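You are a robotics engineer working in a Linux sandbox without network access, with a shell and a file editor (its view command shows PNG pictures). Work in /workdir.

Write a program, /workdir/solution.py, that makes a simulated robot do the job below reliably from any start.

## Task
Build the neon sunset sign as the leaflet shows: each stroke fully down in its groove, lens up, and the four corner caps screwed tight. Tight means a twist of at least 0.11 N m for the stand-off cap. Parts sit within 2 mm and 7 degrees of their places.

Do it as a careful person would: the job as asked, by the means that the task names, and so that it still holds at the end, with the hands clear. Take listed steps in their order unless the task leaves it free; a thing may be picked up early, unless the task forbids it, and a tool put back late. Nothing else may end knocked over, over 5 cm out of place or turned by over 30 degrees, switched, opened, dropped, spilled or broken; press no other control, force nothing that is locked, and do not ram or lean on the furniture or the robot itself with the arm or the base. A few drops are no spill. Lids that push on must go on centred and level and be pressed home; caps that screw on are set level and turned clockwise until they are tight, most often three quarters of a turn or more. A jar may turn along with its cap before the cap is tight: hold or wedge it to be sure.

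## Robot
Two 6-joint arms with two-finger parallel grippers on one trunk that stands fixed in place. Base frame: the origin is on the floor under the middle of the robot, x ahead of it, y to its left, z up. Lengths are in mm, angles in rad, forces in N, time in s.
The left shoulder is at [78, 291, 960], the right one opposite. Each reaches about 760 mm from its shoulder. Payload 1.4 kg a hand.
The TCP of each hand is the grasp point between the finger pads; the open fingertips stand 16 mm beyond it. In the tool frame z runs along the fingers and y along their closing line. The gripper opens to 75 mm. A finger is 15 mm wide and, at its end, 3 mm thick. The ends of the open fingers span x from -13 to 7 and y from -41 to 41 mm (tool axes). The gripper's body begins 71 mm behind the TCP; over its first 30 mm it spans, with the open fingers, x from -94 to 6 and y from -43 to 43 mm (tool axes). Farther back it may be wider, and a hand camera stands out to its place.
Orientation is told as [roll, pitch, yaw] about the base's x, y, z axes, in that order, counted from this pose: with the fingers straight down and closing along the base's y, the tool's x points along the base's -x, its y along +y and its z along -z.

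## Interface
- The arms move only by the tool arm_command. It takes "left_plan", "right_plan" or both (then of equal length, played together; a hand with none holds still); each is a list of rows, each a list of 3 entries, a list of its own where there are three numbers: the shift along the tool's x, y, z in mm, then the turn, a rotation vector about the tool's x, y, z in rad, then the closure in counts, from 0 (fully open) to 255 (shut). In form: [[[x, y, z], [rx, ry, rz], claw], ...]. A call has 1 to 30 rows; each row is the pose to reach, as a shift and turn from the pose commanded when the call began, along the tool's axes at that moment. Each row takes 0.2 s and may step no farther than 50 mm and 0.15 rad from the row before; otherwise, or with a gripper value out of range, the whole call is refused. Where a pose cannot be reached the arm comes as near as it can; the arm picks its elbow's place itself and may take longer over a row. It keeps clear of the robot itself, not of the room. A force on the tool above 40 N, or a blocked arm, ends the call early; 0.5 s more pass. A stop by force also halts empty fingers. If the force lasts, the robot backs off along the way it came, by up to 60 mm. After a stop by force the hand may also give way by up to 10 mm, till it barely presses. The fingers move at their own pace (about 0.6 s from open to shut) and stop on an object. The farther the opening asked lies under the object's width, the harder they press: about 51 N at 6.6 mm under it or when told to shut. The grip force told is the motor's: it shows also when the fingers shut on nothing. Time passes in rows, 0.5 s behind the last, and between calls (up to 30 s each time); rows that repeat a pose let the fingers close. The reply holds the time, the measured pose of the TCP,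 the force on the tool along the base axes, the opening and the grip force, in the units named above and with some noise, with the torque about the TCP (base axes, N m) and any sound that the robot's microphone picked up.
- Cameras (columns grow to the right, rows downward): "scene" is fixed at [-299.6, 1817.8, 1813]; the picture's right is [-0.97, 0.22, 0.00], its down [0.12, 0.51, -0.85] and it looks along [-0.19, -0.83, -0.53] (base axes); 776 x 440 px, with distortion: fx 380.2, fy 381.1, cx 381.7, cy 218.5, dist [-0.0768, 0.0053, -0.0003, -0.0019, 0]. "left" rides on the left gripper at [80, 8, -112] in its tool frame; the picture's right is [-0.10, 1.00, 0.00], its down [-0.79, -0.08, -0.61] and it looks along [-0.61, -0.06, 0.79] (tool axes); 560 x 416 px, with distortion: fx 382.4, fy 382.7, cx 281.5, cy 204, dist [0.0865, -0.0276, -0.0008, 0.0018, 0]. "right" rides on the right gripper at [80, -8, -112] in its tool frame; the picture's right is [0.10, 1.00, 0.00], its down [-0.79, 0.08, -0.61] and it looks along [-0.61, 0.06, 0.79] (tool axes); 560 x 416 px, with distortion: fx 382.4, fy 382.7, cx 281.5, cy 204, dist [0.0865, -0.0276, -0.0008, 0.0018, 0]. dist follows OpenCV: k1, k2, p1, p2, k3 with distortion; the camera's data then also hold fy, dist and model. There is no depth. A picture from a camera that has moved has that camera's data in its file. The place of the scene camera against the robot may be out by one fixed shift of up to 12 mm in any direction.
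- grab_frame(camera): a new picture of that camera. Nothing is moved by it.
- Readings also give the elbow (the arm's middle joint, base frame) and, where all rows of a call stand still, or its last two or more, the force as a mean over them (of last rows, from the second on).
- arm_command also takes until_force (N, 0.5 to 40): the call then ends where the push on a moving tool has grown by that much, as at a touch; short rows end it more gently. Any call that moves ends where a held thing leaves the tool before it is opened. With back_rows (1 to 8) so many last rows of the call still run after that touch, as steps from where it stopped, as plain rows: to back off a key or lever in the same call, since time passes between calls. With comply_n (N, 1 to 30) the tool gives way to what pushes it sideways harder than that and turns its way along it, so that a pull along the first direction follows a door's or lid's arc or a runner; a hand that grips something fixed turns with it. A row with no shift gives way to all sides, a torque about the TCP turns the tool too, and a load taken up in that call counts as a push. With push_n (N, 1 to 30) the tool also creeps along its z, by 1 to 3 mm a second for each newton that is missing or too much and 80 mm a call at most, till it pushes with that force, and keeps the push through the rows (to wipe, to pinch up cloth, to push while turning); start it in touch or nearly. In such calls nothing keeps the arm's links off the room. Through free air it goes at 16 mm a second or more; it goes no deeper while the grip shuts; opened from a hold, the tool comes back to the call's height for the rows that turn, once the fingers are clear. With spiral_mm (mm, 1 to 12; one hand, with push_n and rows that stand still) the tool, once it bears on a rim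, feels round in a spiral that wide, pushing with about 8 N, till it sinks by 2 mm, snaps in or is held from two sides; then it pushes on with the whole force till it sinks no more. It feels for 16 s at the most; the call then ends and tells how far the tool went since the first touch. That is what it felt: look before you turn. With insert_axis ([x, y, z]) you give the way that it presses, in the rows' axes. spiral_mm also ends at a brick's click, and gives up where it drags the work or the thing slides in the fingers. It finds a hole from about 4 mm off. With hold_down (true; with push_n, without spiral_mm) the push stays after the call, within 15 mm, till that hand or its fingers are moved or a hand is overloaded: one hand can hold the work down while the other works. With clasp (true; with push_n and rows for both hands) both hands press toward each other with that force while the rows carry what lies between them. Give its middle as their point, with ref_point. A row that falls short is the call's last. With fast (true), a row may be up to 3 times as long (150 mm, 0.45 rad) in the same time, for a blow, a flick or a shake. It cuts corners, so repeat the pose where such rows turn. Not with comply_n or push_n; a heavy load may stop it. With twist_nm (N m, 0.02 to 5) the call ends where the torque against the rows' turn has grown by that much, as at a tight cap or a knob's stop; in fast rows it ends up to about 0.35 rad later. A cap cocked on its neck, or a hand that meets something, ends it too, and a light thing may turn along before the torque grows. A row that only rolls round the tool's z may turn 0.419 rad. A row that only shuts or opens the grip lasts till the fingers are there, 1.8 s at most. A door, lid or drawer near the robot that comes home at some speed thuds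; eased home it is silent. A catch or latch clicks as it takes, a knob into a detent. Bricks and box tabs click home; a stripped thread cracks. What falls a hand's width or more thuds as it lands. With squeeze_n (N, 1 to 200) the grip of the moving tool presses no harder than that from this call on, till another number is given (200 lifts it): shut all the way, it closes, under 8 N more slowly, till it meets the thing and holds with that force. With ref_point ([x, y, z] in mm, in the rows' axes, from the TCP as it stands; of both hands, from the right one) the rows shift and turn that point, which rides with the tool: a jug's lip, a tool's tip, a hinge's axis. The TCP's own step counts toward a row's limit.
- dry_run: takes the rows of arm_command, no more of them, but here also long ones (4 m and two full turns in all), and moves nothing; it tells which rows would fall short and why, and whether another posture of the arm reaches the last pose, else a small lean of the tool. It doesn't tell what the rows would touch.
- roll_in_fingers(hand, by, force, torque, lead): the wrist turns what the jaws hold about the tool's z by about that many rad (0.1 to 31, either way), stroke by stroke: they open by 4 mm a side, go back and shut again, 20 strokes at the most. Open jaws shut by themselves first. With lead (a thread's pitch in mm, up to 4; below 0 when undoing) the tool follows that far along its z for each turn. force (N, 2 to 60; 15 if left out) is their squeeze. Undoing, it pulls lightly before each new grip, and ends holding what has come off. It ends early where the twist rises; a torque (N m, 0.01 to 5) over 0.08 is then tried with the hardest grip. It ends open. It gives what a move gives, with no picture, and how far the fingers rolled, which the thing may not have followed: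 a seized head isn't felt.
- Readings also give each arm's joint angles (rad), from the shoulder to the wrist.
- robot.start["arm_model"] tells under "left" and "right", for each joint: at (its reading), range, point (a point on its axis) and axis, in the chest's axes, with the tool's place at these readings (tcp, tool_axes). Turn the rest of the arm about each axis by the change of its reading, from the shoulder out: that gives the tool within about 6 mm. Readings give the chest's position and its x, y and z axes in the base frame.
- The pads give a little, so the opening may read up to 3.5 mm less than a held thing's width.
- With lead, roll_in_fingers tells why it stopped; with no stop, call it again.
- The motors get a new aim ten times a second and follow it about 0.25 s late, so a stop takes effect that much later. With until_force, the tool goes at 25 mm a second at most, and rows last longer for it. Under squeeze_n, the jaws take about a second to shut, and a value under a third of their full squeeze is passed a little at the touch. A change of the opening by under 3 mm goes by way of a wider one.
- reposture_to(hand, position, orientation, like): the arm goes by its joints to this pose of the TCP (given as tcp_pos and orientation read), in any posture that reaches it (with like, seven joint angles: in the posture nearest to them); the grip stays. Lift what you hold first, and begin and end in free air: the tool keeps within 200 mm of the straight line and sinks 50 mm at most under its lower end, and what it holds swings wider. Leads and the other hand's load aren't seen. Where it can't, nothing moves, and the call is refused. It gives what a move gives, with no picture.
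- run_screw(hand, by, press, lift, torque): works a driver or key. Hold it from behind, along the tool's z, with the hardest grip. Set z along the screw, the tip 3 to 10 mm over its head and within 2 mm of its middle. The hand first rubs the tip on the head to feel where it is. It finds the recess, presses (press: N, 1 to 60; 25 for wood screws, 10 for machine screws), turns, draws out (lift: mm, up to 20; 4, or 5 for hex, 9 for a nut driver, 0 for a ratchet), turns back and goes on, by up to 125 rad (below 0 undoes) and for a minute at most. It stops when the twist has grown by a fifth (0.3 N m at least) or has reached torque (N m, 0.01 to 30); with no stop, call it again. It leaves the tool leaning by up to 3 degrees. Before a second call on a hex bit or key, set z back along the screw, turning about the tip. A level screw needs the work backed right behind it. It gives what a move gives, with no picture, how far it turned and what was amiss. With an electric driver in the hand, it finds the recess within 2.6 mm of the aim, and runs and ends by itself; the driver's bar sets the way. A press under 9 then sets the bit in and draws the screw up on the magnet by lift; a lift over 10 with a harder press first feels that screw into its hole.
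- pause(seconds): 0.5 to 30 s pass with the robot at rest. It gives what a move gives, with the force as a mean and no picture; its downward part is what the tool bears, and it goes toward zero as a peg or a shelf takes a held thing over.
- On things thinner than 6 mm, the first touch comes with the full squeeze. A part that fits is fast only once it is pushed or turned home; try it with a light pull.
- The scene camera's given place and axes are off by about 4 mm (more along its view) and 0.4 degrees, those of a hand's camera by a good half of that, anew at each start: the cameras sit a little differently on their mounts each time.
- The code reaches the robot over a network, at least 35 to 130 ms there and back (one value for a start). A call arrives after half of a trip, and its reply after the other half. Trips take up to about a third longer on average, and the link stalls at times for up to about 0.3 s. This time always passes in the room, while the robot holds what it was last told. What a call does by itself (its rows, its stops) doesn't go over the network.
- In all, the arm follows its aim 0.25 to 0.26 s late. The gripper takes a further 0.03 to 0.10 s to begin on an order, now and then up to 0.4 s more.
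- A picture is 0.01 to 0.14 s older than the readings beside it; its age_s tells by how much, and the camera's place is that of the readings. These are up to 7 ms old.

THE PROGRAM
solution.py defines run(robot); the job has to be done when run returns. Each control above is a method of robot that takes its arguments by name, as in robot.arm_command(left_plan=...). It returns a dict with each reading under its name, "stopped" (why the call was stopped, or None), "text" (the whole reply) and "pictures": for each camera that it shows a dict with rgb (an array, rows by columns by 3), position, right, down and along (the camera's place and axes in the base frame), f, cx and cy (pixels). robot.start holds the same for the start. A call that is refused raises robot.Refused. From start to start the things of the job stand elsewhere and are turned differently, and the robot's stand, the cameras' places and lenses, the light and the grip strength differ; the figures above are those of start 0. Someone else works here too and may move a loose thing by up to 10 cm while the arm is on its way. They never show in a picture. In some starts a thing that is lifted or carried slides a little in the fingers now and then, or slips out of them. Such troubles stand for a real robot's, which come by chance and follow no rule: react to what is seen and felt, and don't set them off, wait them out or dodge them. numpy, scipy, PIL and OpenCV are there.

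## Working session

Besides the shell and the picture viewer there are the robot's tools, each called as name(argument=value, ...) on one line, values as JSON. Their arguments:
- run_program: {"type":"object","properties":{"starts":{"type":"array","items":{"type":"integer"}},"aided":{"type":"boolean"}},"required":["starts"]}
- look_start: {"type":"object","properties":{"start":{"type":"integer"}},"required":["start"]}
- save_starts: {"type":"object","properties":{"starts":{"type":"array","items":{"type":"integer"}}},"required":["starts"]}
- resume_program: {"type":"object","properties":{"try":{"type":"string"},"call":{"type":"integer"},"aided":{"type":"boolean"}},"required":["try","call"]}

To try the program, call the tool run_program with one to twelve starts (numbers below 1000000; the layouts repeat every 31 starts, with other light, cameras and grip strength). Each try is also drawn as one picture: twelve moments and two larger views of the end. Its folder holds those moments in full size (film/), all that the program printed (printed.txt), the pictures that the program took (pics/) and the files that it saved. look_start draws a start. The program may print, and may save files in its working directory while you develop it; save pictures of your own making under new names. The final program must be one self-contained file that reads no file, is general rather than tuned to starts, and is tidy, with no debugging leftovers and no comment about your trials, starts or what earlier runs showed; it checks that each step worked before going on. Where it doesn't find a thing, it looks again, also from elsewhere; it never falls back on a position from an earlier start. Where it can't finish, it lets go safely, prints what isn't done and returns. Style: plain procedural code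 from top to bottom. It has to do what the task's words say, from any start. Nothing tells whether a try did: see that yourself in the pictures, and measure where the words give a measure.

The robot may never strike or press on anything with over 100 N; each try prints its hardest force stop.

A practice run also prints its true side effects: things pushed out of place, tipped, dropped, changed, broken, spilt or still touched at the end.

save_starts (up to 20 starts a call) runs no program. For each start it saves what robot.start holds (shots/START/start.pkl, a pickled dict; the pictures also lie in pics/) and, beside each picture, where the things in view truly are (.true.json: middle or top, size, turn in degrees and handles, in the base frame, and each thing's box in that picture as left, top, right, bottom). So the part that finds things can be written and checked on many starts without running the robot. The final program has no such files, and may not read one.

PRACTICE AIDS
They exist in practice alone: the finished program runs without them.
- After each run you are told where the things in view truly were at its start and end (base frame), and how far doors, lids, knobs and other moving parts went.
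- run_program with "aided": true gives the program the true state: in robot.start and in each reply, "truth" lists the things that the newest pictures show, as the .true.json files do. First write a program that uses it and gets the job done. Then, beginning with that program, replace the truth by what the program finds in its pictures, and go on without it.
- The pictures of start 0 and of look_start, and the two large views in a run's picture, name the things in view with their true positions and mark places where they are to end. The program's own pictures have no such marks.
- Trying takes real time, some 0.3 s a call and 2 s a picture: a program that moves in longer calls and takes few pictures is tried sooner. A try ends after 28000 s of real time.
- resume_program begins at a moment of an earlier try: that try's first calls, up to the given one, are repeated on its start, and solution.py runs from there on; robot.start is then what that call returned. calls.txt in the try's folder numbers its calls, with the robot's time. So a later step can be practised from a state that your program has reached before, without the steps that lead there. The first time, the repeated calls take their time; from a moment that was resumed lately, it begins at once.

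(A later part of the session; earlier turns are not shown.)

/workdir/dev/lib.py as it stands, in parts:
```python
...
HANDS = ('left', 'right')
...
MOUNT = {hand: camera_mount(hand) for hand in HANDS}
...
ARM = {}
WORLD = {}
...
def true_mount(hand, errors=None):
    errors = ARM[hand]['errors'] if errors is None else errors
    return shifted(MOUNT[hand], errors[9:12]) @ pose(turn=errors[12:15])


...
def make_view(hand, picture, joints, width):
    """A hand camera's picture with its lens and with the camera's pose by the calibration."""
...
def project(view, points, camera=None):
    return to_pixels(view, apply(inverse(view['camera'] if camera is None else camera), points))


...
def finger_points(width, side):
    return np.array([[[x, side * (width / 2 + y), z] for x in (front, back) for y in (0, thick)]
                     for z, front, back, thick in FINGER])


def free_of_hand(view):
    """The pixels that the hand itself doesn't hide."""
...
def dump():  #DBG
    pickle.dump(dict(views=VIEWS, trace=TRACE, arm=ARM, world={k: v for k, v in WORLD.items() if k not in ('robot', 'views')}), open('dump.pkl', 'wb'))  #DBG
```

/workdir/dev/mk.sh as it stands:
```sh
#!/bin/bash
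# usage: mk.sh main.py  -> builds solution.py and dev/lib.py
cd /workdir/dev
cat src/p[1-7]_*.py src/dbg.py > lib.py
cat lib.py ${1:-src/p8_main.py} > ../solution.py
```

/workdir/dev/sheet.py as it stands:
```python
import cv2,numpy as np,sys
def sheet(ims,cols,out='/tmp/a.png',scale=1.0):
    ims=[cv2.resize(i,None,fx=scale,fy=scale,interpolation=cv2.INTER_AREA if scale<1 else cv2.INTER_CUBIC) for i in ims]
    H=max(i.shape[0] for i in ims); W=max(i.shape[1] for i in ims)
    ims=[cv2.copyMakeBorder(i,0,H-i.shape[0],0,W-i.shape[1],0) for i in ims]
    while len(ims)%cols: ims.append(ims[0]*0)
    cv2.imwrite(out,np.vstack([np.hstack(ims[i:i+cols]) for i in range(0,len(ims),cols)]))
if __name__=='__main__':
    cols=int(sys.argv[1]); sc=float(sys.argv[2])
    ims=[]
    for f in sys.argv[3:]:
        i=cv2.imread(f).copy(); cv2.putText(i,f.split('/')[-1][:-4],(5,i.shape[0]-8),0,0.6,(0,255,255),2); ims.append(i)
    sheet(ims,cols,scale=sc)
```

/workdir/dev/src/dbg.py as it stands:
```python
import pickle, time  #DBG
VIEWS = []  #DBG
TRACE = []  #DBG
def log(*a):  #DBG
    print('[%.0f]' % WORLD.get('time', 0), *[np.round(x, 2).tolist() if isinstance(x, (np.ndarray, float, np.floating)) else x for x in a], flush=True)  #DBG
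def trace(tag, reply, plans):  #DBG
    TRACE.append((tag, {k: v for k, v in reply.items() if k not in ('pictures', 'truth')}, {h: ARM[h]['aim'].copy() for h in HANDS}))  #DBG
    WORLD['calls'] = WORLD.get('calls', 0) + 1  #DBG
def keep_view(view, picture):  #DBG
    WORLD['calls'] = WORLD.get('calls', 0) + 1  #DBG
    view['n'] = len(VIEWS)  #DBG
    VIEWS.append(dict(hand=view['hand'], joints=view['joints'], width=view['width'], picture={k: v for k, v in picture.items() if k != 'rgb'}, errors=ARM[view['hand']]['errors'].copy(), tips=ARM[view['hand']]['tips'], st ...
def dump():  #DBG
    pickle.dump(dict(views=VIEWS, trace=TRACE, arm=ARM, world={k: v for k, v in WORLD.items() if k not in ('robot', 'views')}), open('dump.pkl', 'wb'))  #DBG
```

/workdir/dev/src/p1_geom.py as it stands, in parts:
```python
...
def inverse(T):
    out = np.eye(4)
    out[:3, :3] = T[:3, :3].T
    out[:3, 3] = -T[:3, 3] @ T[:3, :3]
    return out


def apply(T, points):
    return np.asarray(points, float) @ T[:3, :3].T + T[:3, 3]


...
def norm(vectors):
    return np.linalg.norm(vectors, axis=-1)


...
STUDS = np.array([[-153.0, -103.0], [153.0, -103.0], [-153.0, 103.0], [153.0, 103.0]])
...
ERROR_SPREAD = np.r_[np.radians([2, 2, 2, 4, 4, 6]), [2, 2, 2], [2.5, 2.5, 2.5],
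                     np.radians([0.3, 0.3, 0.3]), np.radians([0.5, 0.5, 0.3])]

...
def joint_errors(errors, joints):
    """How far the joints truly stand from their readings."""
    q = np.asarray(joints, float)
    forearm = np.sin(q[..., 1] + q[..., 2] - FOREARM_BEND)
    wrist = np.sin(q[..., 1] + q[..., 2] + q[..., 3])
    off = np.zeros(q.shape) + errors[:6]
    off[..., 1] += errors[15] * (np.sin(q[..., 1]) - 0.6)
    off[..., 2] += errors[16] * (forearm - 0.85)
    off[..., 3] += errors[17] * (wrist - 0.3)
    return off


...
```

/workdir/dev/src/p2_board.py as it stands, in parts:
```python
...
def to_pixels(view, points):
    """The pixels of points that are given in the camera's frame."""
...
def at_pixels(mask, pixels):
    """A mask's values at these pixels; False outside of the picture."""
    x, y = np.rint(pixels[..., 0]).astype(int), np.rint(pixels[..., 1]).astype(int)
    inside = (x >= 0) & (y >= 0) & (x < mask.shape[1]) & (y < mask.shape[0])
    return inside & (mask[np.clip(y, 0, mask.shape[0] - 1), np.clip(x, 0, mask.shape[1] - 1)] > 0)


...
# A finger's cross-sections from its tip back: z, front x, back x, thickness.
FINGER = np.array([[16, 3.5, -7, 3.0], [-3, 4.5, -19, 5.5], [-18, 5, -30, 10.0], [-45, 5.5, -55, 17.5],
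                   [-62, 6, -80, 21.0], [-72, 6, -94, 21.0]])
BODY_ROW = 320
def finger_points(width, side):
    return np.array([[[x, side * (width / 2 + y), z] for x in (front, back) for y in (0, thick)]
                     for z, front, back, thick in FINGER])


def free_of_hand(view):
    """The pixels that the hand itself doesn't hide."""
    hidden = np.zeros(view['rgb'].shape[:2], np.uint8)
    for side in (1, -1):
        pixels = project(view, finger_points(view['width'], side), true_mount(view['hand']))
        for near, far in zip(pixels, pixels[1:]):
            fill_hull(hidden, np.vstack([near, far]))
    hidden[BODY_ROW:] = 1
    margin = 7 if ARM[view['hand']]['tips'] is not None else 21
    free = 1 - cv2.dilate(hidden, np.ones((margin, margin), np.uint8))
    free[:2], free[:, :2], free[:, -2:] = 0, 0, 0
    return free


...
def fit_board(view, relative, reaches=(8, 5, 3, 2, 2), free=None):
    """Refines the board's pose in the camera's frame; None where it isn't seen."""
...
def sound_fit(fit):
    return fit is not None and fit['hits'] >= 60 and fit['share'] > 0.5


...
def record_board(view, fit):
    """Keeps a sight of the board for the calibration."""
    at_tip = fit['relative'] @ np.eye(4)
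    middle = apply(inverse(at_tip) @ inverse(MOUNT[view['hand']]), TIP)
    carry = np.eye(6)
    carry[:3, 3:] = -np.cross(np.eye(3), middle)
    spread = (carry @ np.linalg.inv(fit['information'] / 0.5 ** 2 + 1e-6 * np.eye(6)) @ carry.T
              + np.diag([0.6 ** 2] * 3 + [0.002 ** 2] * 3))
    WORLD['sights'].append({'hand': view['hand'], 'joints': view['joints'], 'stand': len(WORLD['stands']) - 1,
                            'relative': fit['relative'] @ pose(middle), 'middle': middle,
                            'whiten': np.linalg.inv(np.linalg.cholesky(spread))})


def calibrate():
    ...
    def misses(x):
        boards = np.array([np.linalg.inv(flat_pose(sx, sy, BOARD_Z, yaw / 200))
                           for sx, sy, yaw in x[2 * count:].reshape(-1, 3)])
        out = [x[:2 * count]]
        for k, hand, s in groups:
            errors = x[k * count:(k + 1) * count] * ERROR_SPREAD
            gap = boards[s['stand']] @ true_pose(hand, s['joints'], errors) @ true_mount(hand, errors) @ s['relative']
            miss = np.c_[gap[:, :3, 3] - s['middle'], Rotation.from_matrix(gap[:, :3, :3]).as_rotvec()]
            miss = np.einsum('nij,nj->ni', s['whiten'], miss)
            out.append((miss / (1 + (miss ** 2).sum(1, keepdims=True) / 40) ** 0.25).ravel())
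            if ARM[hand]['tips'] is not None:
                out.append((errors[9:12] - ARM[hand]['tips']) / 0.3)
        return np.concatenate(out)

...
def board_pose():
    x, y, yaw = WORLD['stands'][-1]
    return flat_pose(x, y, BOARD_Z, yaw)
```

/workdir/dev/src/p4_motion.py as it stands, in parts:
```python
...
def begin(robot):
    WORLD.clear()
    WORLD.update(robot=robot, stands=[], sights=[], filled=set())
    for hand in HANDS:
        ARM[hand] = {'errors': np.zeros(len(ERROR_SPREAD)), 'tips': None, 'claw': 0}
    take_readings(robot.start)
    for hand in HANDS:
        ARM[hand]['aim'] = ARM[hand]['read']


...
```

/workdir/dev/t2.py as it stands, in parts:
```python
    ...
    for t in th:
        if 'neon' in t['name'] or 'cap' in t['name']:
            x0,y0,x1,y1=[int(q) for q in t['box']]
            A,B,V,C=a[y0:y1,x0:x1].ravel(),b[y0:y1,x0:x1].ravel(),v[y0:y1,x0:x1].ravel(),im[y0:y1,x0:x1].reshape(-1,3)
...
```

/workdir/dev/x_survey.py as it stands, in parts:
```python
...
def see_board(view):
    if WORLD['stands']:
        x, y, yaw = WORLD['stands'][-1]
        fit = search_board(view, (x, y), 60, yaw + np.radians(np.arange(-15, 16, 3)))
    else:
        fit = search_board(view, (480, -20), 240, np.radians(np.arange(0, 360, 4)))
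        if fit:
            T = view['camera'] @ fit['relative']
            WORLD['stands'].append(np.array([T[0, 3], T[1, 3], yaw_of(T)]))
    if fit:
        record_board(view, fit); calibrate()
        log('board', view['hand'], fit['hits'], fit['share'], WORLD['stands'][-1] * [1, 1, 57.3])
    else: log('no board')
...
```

View /tmp/a.png

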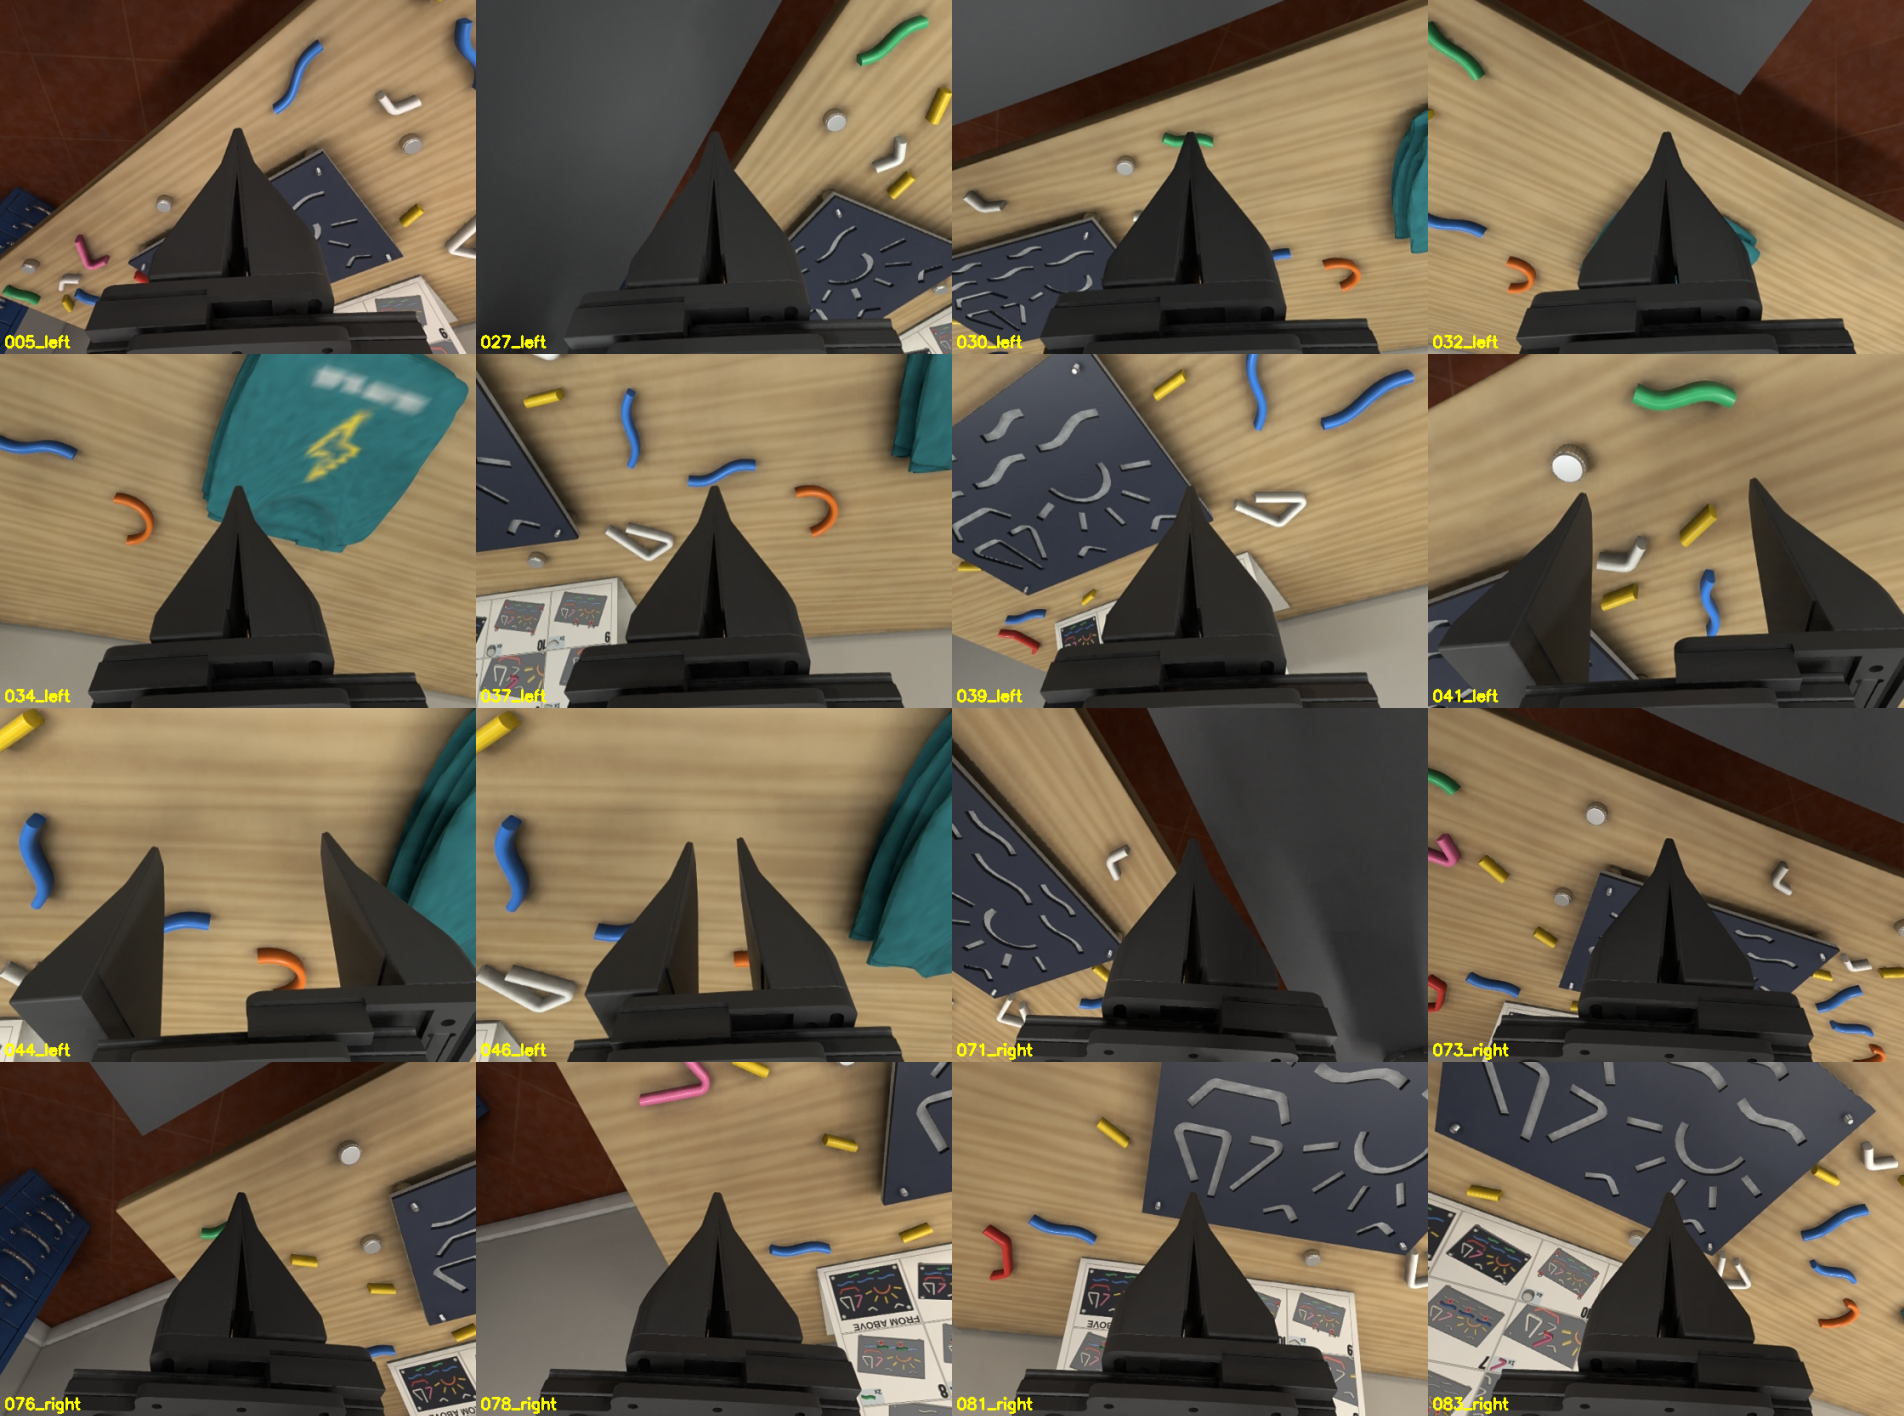

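```bash
cd /workdir/dev; python -c "
import json;print(json.load(open('../shots/0/pics/000_left.true.json'))['things'][1])"; K=$(python -c "
import json;t=json.load(open('../shots/0/pics/000_left.true.json'))['things'][1];print([k for k in t if 'box' in k or 'pix' in k or 'pict' in k][0])"); sed -i "s/t\['box'\]/t['$K']/" t2.py; rm /tmp/a.png; python t2.py
```

```text
{'name': 'neon sun', 'centre': [485.0, 318.0, 748.0], 'size': [80.0, 41.0, 15.0], 'yaw': 123.0, 'tilt': 0, 'foot_top_z': [740.0, 755.0], 'box': [427, 136, 505, 192]}Traceback (most recent call last):
  File "/workdir/dev/t2.py", line 15, in <module>
    x0,y0,x1,y1=[int(q) for q in t['box']]
                                 ~^^^^^^^
KeyError: 'box'
```

```bash
cd /workdir/dev; sed -i "s/if 'neon' in t\['name'\] or 'cap' in t\['name'\]:/if 'box' in t and ('neon' in t['name'] or 'cap' in t['name']):/; s/\[int(q) for q/[max(0,int(q)) for q/" t2.py; python t2.py && ls /tmp/a.png
```

```text
[[1.2789e+02 1.0758e+02 7.8120e+01 1.1000e-01 2.7000e-01 2.5000e-01]
 [1.4618e+02 1.2290e+02 8.8700e+01 1.5000e-01 3.0000e-01 3.0000e-01]
 [1.6611e+02 1.3784e+02 9.8680e+01 1.8000e-01 3.3000e-01 3.9000e-01]
 [1.8422e+02 1.5344e+02 1.0981e+02 2.0000e-01 3.5000e-01 4.8000e-01]
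 [2.0274e+02 1.7109e+02 1.2293e+02 2.7000e-01 3.9000e-01 5.4000e-01]]
/tmp/a.png
```

View /tmp/a.png

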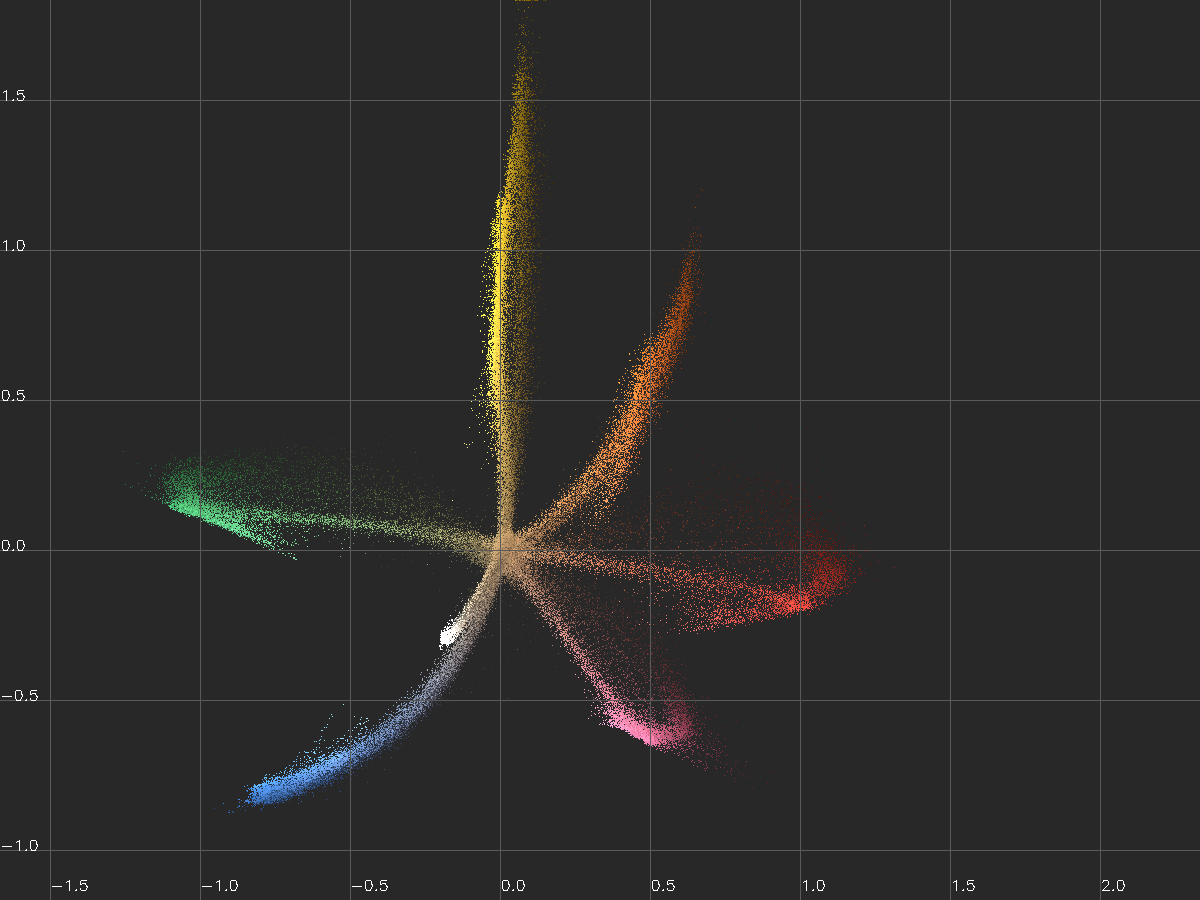

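```bash
cd /workdir/dev; cat > ld.py <<'EOF'
import lib,glob,pickle,cv2,numpy as np,json,re
from lib import *
from sheet import sheet
def load(run):
    d=glob.glob(f'/workdir/runs/{run}')[0]
    D=pickle.load(open(d+'/dump.pkl','rb'))
    D['files']=[f for f in sorted(glob.glob(d+'/pics/*.png'),key=lambda f:int(f.split('/')[-1].split('_')[0])) if '/000_' not in f]
    ARM.clear(); ARM.update(D['arm']); WORLD.clear(); WORLD.update(D['world']); D['dir']=d
    return D
def getview(D,i,final=False):
    v=D['views'][i]; pic=dict(v['picture']); pic['rgb']=cv2.imread(D['files'][i])[...,::-1]
    if not final:
        ARM[v['hand']]=dict(ARM[v['hand']],errors=v['errors'],tips=v['tips']); WORLD['stands']=v['stands']; WORLD['filled']=v['filled']
    w=make_view(v['hand'],pic,v['joints'],v['width']); w['n']=i
    return w
def bgr(view): return view['rgb'][...,::-1].copy()
def crop(view,c,r,z,gamma=1.0):
    M=np.array([[z,0,-z*(c[0]-r[0])],[0,z,-z*(c[1]-r[1])]],float)
    im=cv2.warpAffine(bgr(view),M,(int(2*r[0]*z),int(2*r[1]*z)),flags=cv2.INTER_CUBIC)
    im=(255*(im/255.)**gamma).astype(np.uint8)
    return im,lambda p:(np.asarray(p)-np.array(c)+r)*z
def dots(im,P,col=(0,255,255),r=1):
    for p in np.reshape(P,(-1,2)): cv2.circle(im,(int(p[0]*8),int(p[1]*8)),r*8,col,-1,cv2.LINE_AA,3)
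EOF
cat > t3.py <<'EOF'
from ld import *
D=load('010_start24'); ims=[]
for i in [14,16,33]:
    v=getview(D,i,True); im=bgr(v); im=(255*(im/255.)**.6).astype(np.uint8)
    ARM[v['hand']]['tips']=1
    cs,_=cv2.findContours(1-free_of_hand(v),cv2.RETR_LIST,cv2.CHAIN_APPROX_NONE); cv2.drawContours(im,cs,-1,(0,255,0),1); ims.append(im)
    print(v['width'])
for i,s in [(15,1),(15,-1),(32,1)]:
    v=getview(D,i,True); P=project(v,finger_points(v['width'],s),true_mount(v['hand']))
    im,f=crop(v,P[0].mean(0)+[0,12],(35,26),8,.6); dots(im,f(P),r=3); ims.append(im)
sheet(ims,3)
EOF
python t3.py && ls /tmp/a.png
```

```text
75.0
20.4
19.6
/tmp/a.png
```

View /tmp/a.png

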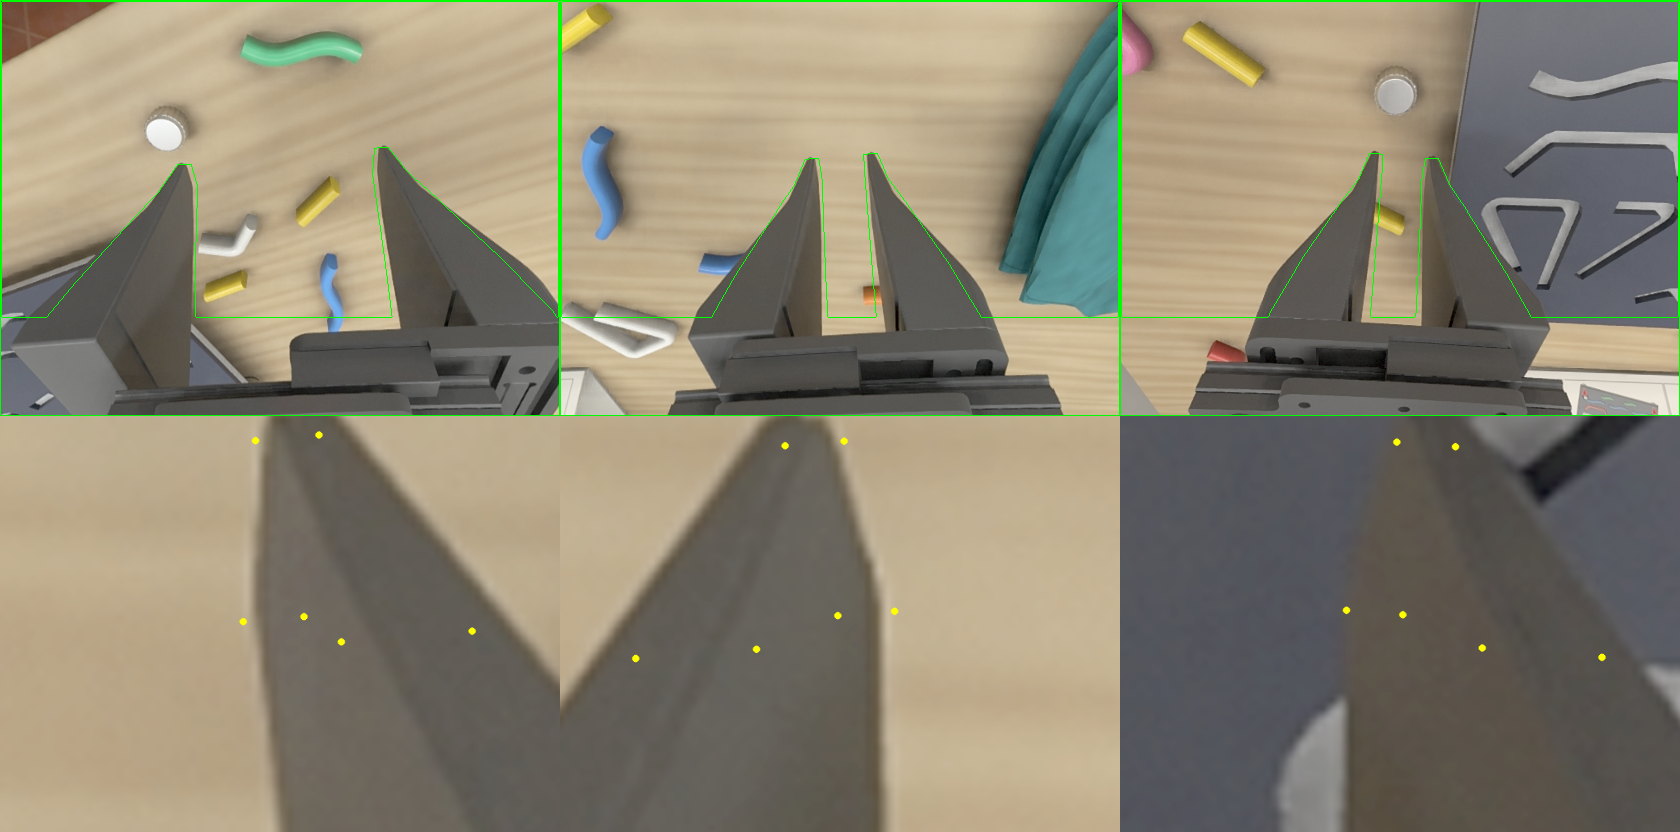

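```bash
cd /workdir/dev; cat > t4.py <<'EOF'
from ld import *
def apex(view, guess):
    x,y=np.rint(guess).astype(int)
    g=view['smooth'][y-25:y+25,x-25:x+26].mean(2)
    light=np.median(g[:8]); dark=np.percentile(g[30:],10)
    if np.percentile(g[:12],3)<0.7*light or light<dark*1.8: return None
    g=cv2.resize(g,None,fx=4,fy=4,interpolation=cv2.INTER_LINEAR)
    n,lab=cv2.connectedComponents(np.uint8(g<(light+dark)/2))
    k=np.bincount(lab[-1][lab[-1]>0]).argmax(); r,c=np.nonzero(lab==k)
    top=r<r.min()+12
    if top.sum()>12*40: return None
    return np.array([x-25+(c[top].mean()-1.5)/4,y-25+(r.min()-2)/4])
out={h:[] for h in HANDS}
for s in range(31):
    S=pickle.load(open(f'../shots/{s}/start.pkl','rb'))
    for h in HANDS:
        ARM[h]={'errors':np.zeros(18),'tips':None}
        v=make_view(h,S['pictures'][h],np.array([0,0,1.5,1.4,1.57,0]),75)
        P=np.array([[5,39,16],[5,-39,16]]); g=project(v,P,MOUNT[h])
        a=[apex(v,q) for q in g]
        out[h].append([q-p if q is not None else [np.nan]*2 for q,p in zip(a,g)])
for h in HANDS:
    A=np.array(out[h]).reshape(-1,4); print(h,np.isfinite(A).sum(0),np.nanmean(A,0).round(2),np.nanstd(A,0).round(2), 'sep',np.nanmean(A[:,0]-A[:,2]),np.nanstd(A[:,0]-A[:,2]))
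for r in ['1','11','17','19','24']:
    D=load('010_start'+r)
    for i,w in enumerate(D['views']):
        if w['width']>15:
            v=getview(D,i,True); h=v['hand']; P=np.array([[5,1.5+w['width']/2,16],[5,-1.5-w['width']/2,16]]); g=project(v,P,true_mount(h))
            print(r,h,w['width'],[None if q is None else (q-p).round(1).tolist() for q,p in zip([apex(v,q) for q in g],g)])
EOF
python t4.py
```

```text
left [25 25  9  9] [ 2.09 -2.57 -3.43 -1.08] [5.13 3.27 2.48 2.72] sep 4.601126012372878 3.0979492581043284
right [14 14 10 10] [ 3.1   0.26 -1.81 -0.94] [8.46 3.02 3.82 3.51] sep 6.777147366400669 2.915462302274051
1 left 74.6 [[2.1, -1.3], None]
1 left 74.6 [[2.2, -1.1], None]
1 left 20.1 [[0.7, -1.1], [-0.4, -0.7]]
1 right 75.2 [[0.6, -2.4], [-2.1, -2.8]]
1 right 75.2 [None, [-2.3, -2.5]]
1 right 20.0 [[-0.3, -2.5], [-1.1, -2.6]]
11 left 74.8 [[3.1, -1.2], [0.5, -0.9]]
11 left 74.8 [[3.2, -1.4], [0.6, -0.9]]
11 left 19.8 [[2.3, -0.8], [1.1, -0.9]]
11 right 74.7 [[1.3, -0.9], None]
11 right 74.7 [[1.1, -0.9], [-2.0, -2.2]]
11 right 20.5 [[0.3, -1.1], [-0.5, -1.8]]
17 left 74.5 [[3.1, -1.7], [-0.0, -1.4]]
17 left 74.5 [[3.1, -2.0], [0.1, -1.2]]
17 left 19.7 [None, [0.3, -1.5]]
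17 right 74.8 [None, None]
17 right 74.8 [[1.3, -2.6], [-1.2, -3.6]]
17 right 20.0 [[1.3, -2.7], [-0.8, -2.9]]
19 left 74.7 [[2.5, -2.0], [0.1, -1.5]]
19 left 74.7 [[2.5, -2.0], [0.1, -1.5]]
19 left 20.1 [[1.6, -1.7], [0.6, -1.2]]
19 right 75.2 [[-0.2, -1.5], [-2.6, -1.4]]
19 right 75.2 [None, [-2.6, -1.9]]
19 right 19.8 [[-0.1, -1.3], None]
24 left 75.0 [[2.2, -1.7], [-1.8, -1.2]]
24 left 75.0 [[2.1, -1.7], [-1.8, -1.2]]
24 left 20.4 [[0.6, -1.5], [-0.4, -1.5]]
24 right 75.2 [[-0.2, -3.1], None]
24 right 75.2 [None, [-1.3, -3.1]]
24 right 19.6 [None, [-1.4, -2.7]]
```

```bash
cd /workdir/dev; python - <<'EOF'
import re
s=open('src/p2_board.py').read()
s=s.replace('''FINGER = np.array([[16, 3.5, -7, 3.0], [-3, 4.5, -19, 5.5], [-18, 5, -30, 10.0], [-45, 5.5, -55, 17.5],
                   [-62, 6, -80, 21.0], [-72, 6, -94, 21.0]])''','''FINGER = np.array([[16, 5.7, -5, 3.0], [-3, 5.7, -19, 5.5], [-18, 5.7, -30, 10.5], [-45, 6, -55, 21.0],
                   [-62, 6, -80, 25.0], [-72, 6, -94, 25.0]])''')
s=s.replace("side * (width / 2 + y)","side * (0.507 * width + y)")
s=s.replace("margin = 7 if ARM[view['hand']]['tips'] is not None else 21","margin = 7 if ARM[view['hand']]['sights'] >= 5 else 21")
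s=s.replace("""            if ARM[hand]['tips'] is not None:
                out.append((errors[9:12] - ARM[hand]['tips']) / 0.3)
""","")
s=s.replace("""    WORLD['sights'].append({""","""    ARM[view['hand']]['sights'] += 1
    WORLD['sights'].append({""")
s=s.replace("at_tip = fit['relative'] @ np.eye(4)\n    middle = apply(inverse(at_tip) @","middle = apply(inverse(fit['relative']) @")
open('src/p2_board.py','w').write(s)
s=open('src/p1_geom.py').read()
s=s.replace("errors[15] * (np","(errors[15] + 0.005) * (np").replace("errors[17] * (wrist","(errors[17] + 0.011) * (wrist").replace("np.radians([0.5, 0.5, 0.3])]","np.radians([0.3, 0.4, 0.3])]")
open('src/p1_geom.py','w').write(s)
s=open('src/p4_motion.py').read()
s=s.replace("'tips': None","'sights': 0"); open('src/p4_motion.py','w').write(s)
s=open('src/dbg.py').read()
s=s.replace("tips=ARM[view['hand']]['tips']","sights=ARM[view['hand']]['sights']"); open('src/dbg.py','w').write(s)
s=open('ld.py').read()
s=s.replace("tips=v['tips']","sights=v.get('sights',9)").replace("D['dir']=d\n","""D['dir']=d
    if '/010_' in d:
        for h in HANDS: ARM[h]['sights']=9; ARM[h]['errors'][15]-=.005; ARM[h]['errors'][17]-=.011
""");open('ld.py','w').write(s)
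EOF
./mk.sh x_survey.py; cat > t5.py <<'EOF'
from ld import *
ims=[]
for r in ['1','24']:
  D=load('010_start'+r); B=board_pose(); c=[]
  for i in range(len(D['views'])):
    v=getview(D,i,True)
    if i%17>=8: continue
    fit=fit_board(v,inverse(v['camera'])@B)
    if not sound_fit(fit): continue
    for s in STUDS:
        p=apply(fit['relative'],[*s,5]); q=to_pixels(v,p)
        if p[2]>0 and at_pixels(v['free'],q) and 20<q[0]<540 and q[1]>20: c.append((norm(p),i,s,fit['relative'],q))
  for d,i,s,rel,q in sorted(c,key=lambda x:x[0])[:4]:
    v=getview(D,i,True); im,f=crop(v,q,(22,22),8,.7); a=np.linspace(0,6.28,16)
    for z in (0,10): dots(im,f(to_pixels(v,apply(rel,np.c_[s[0]+3*np.cos(a),s[1]+3*np.sin(a),0*a+z]))),r=1)
    cv2.putText(im,str(s),(5,20),0,.5,(0,255,255)); ims.append(im)
D=load('010_start24')
for i,q in [(14,(166,129)),(33,(275,91)),(26,(411,107)),(8,(423,142))]:
    ims.append(crop(getview(D,i,True),q,(29.4,29.4),6)[0])
sheet(ims,4)
EOF
rm /tmp/a.png; python t5.py
```

```text
(no output)
```

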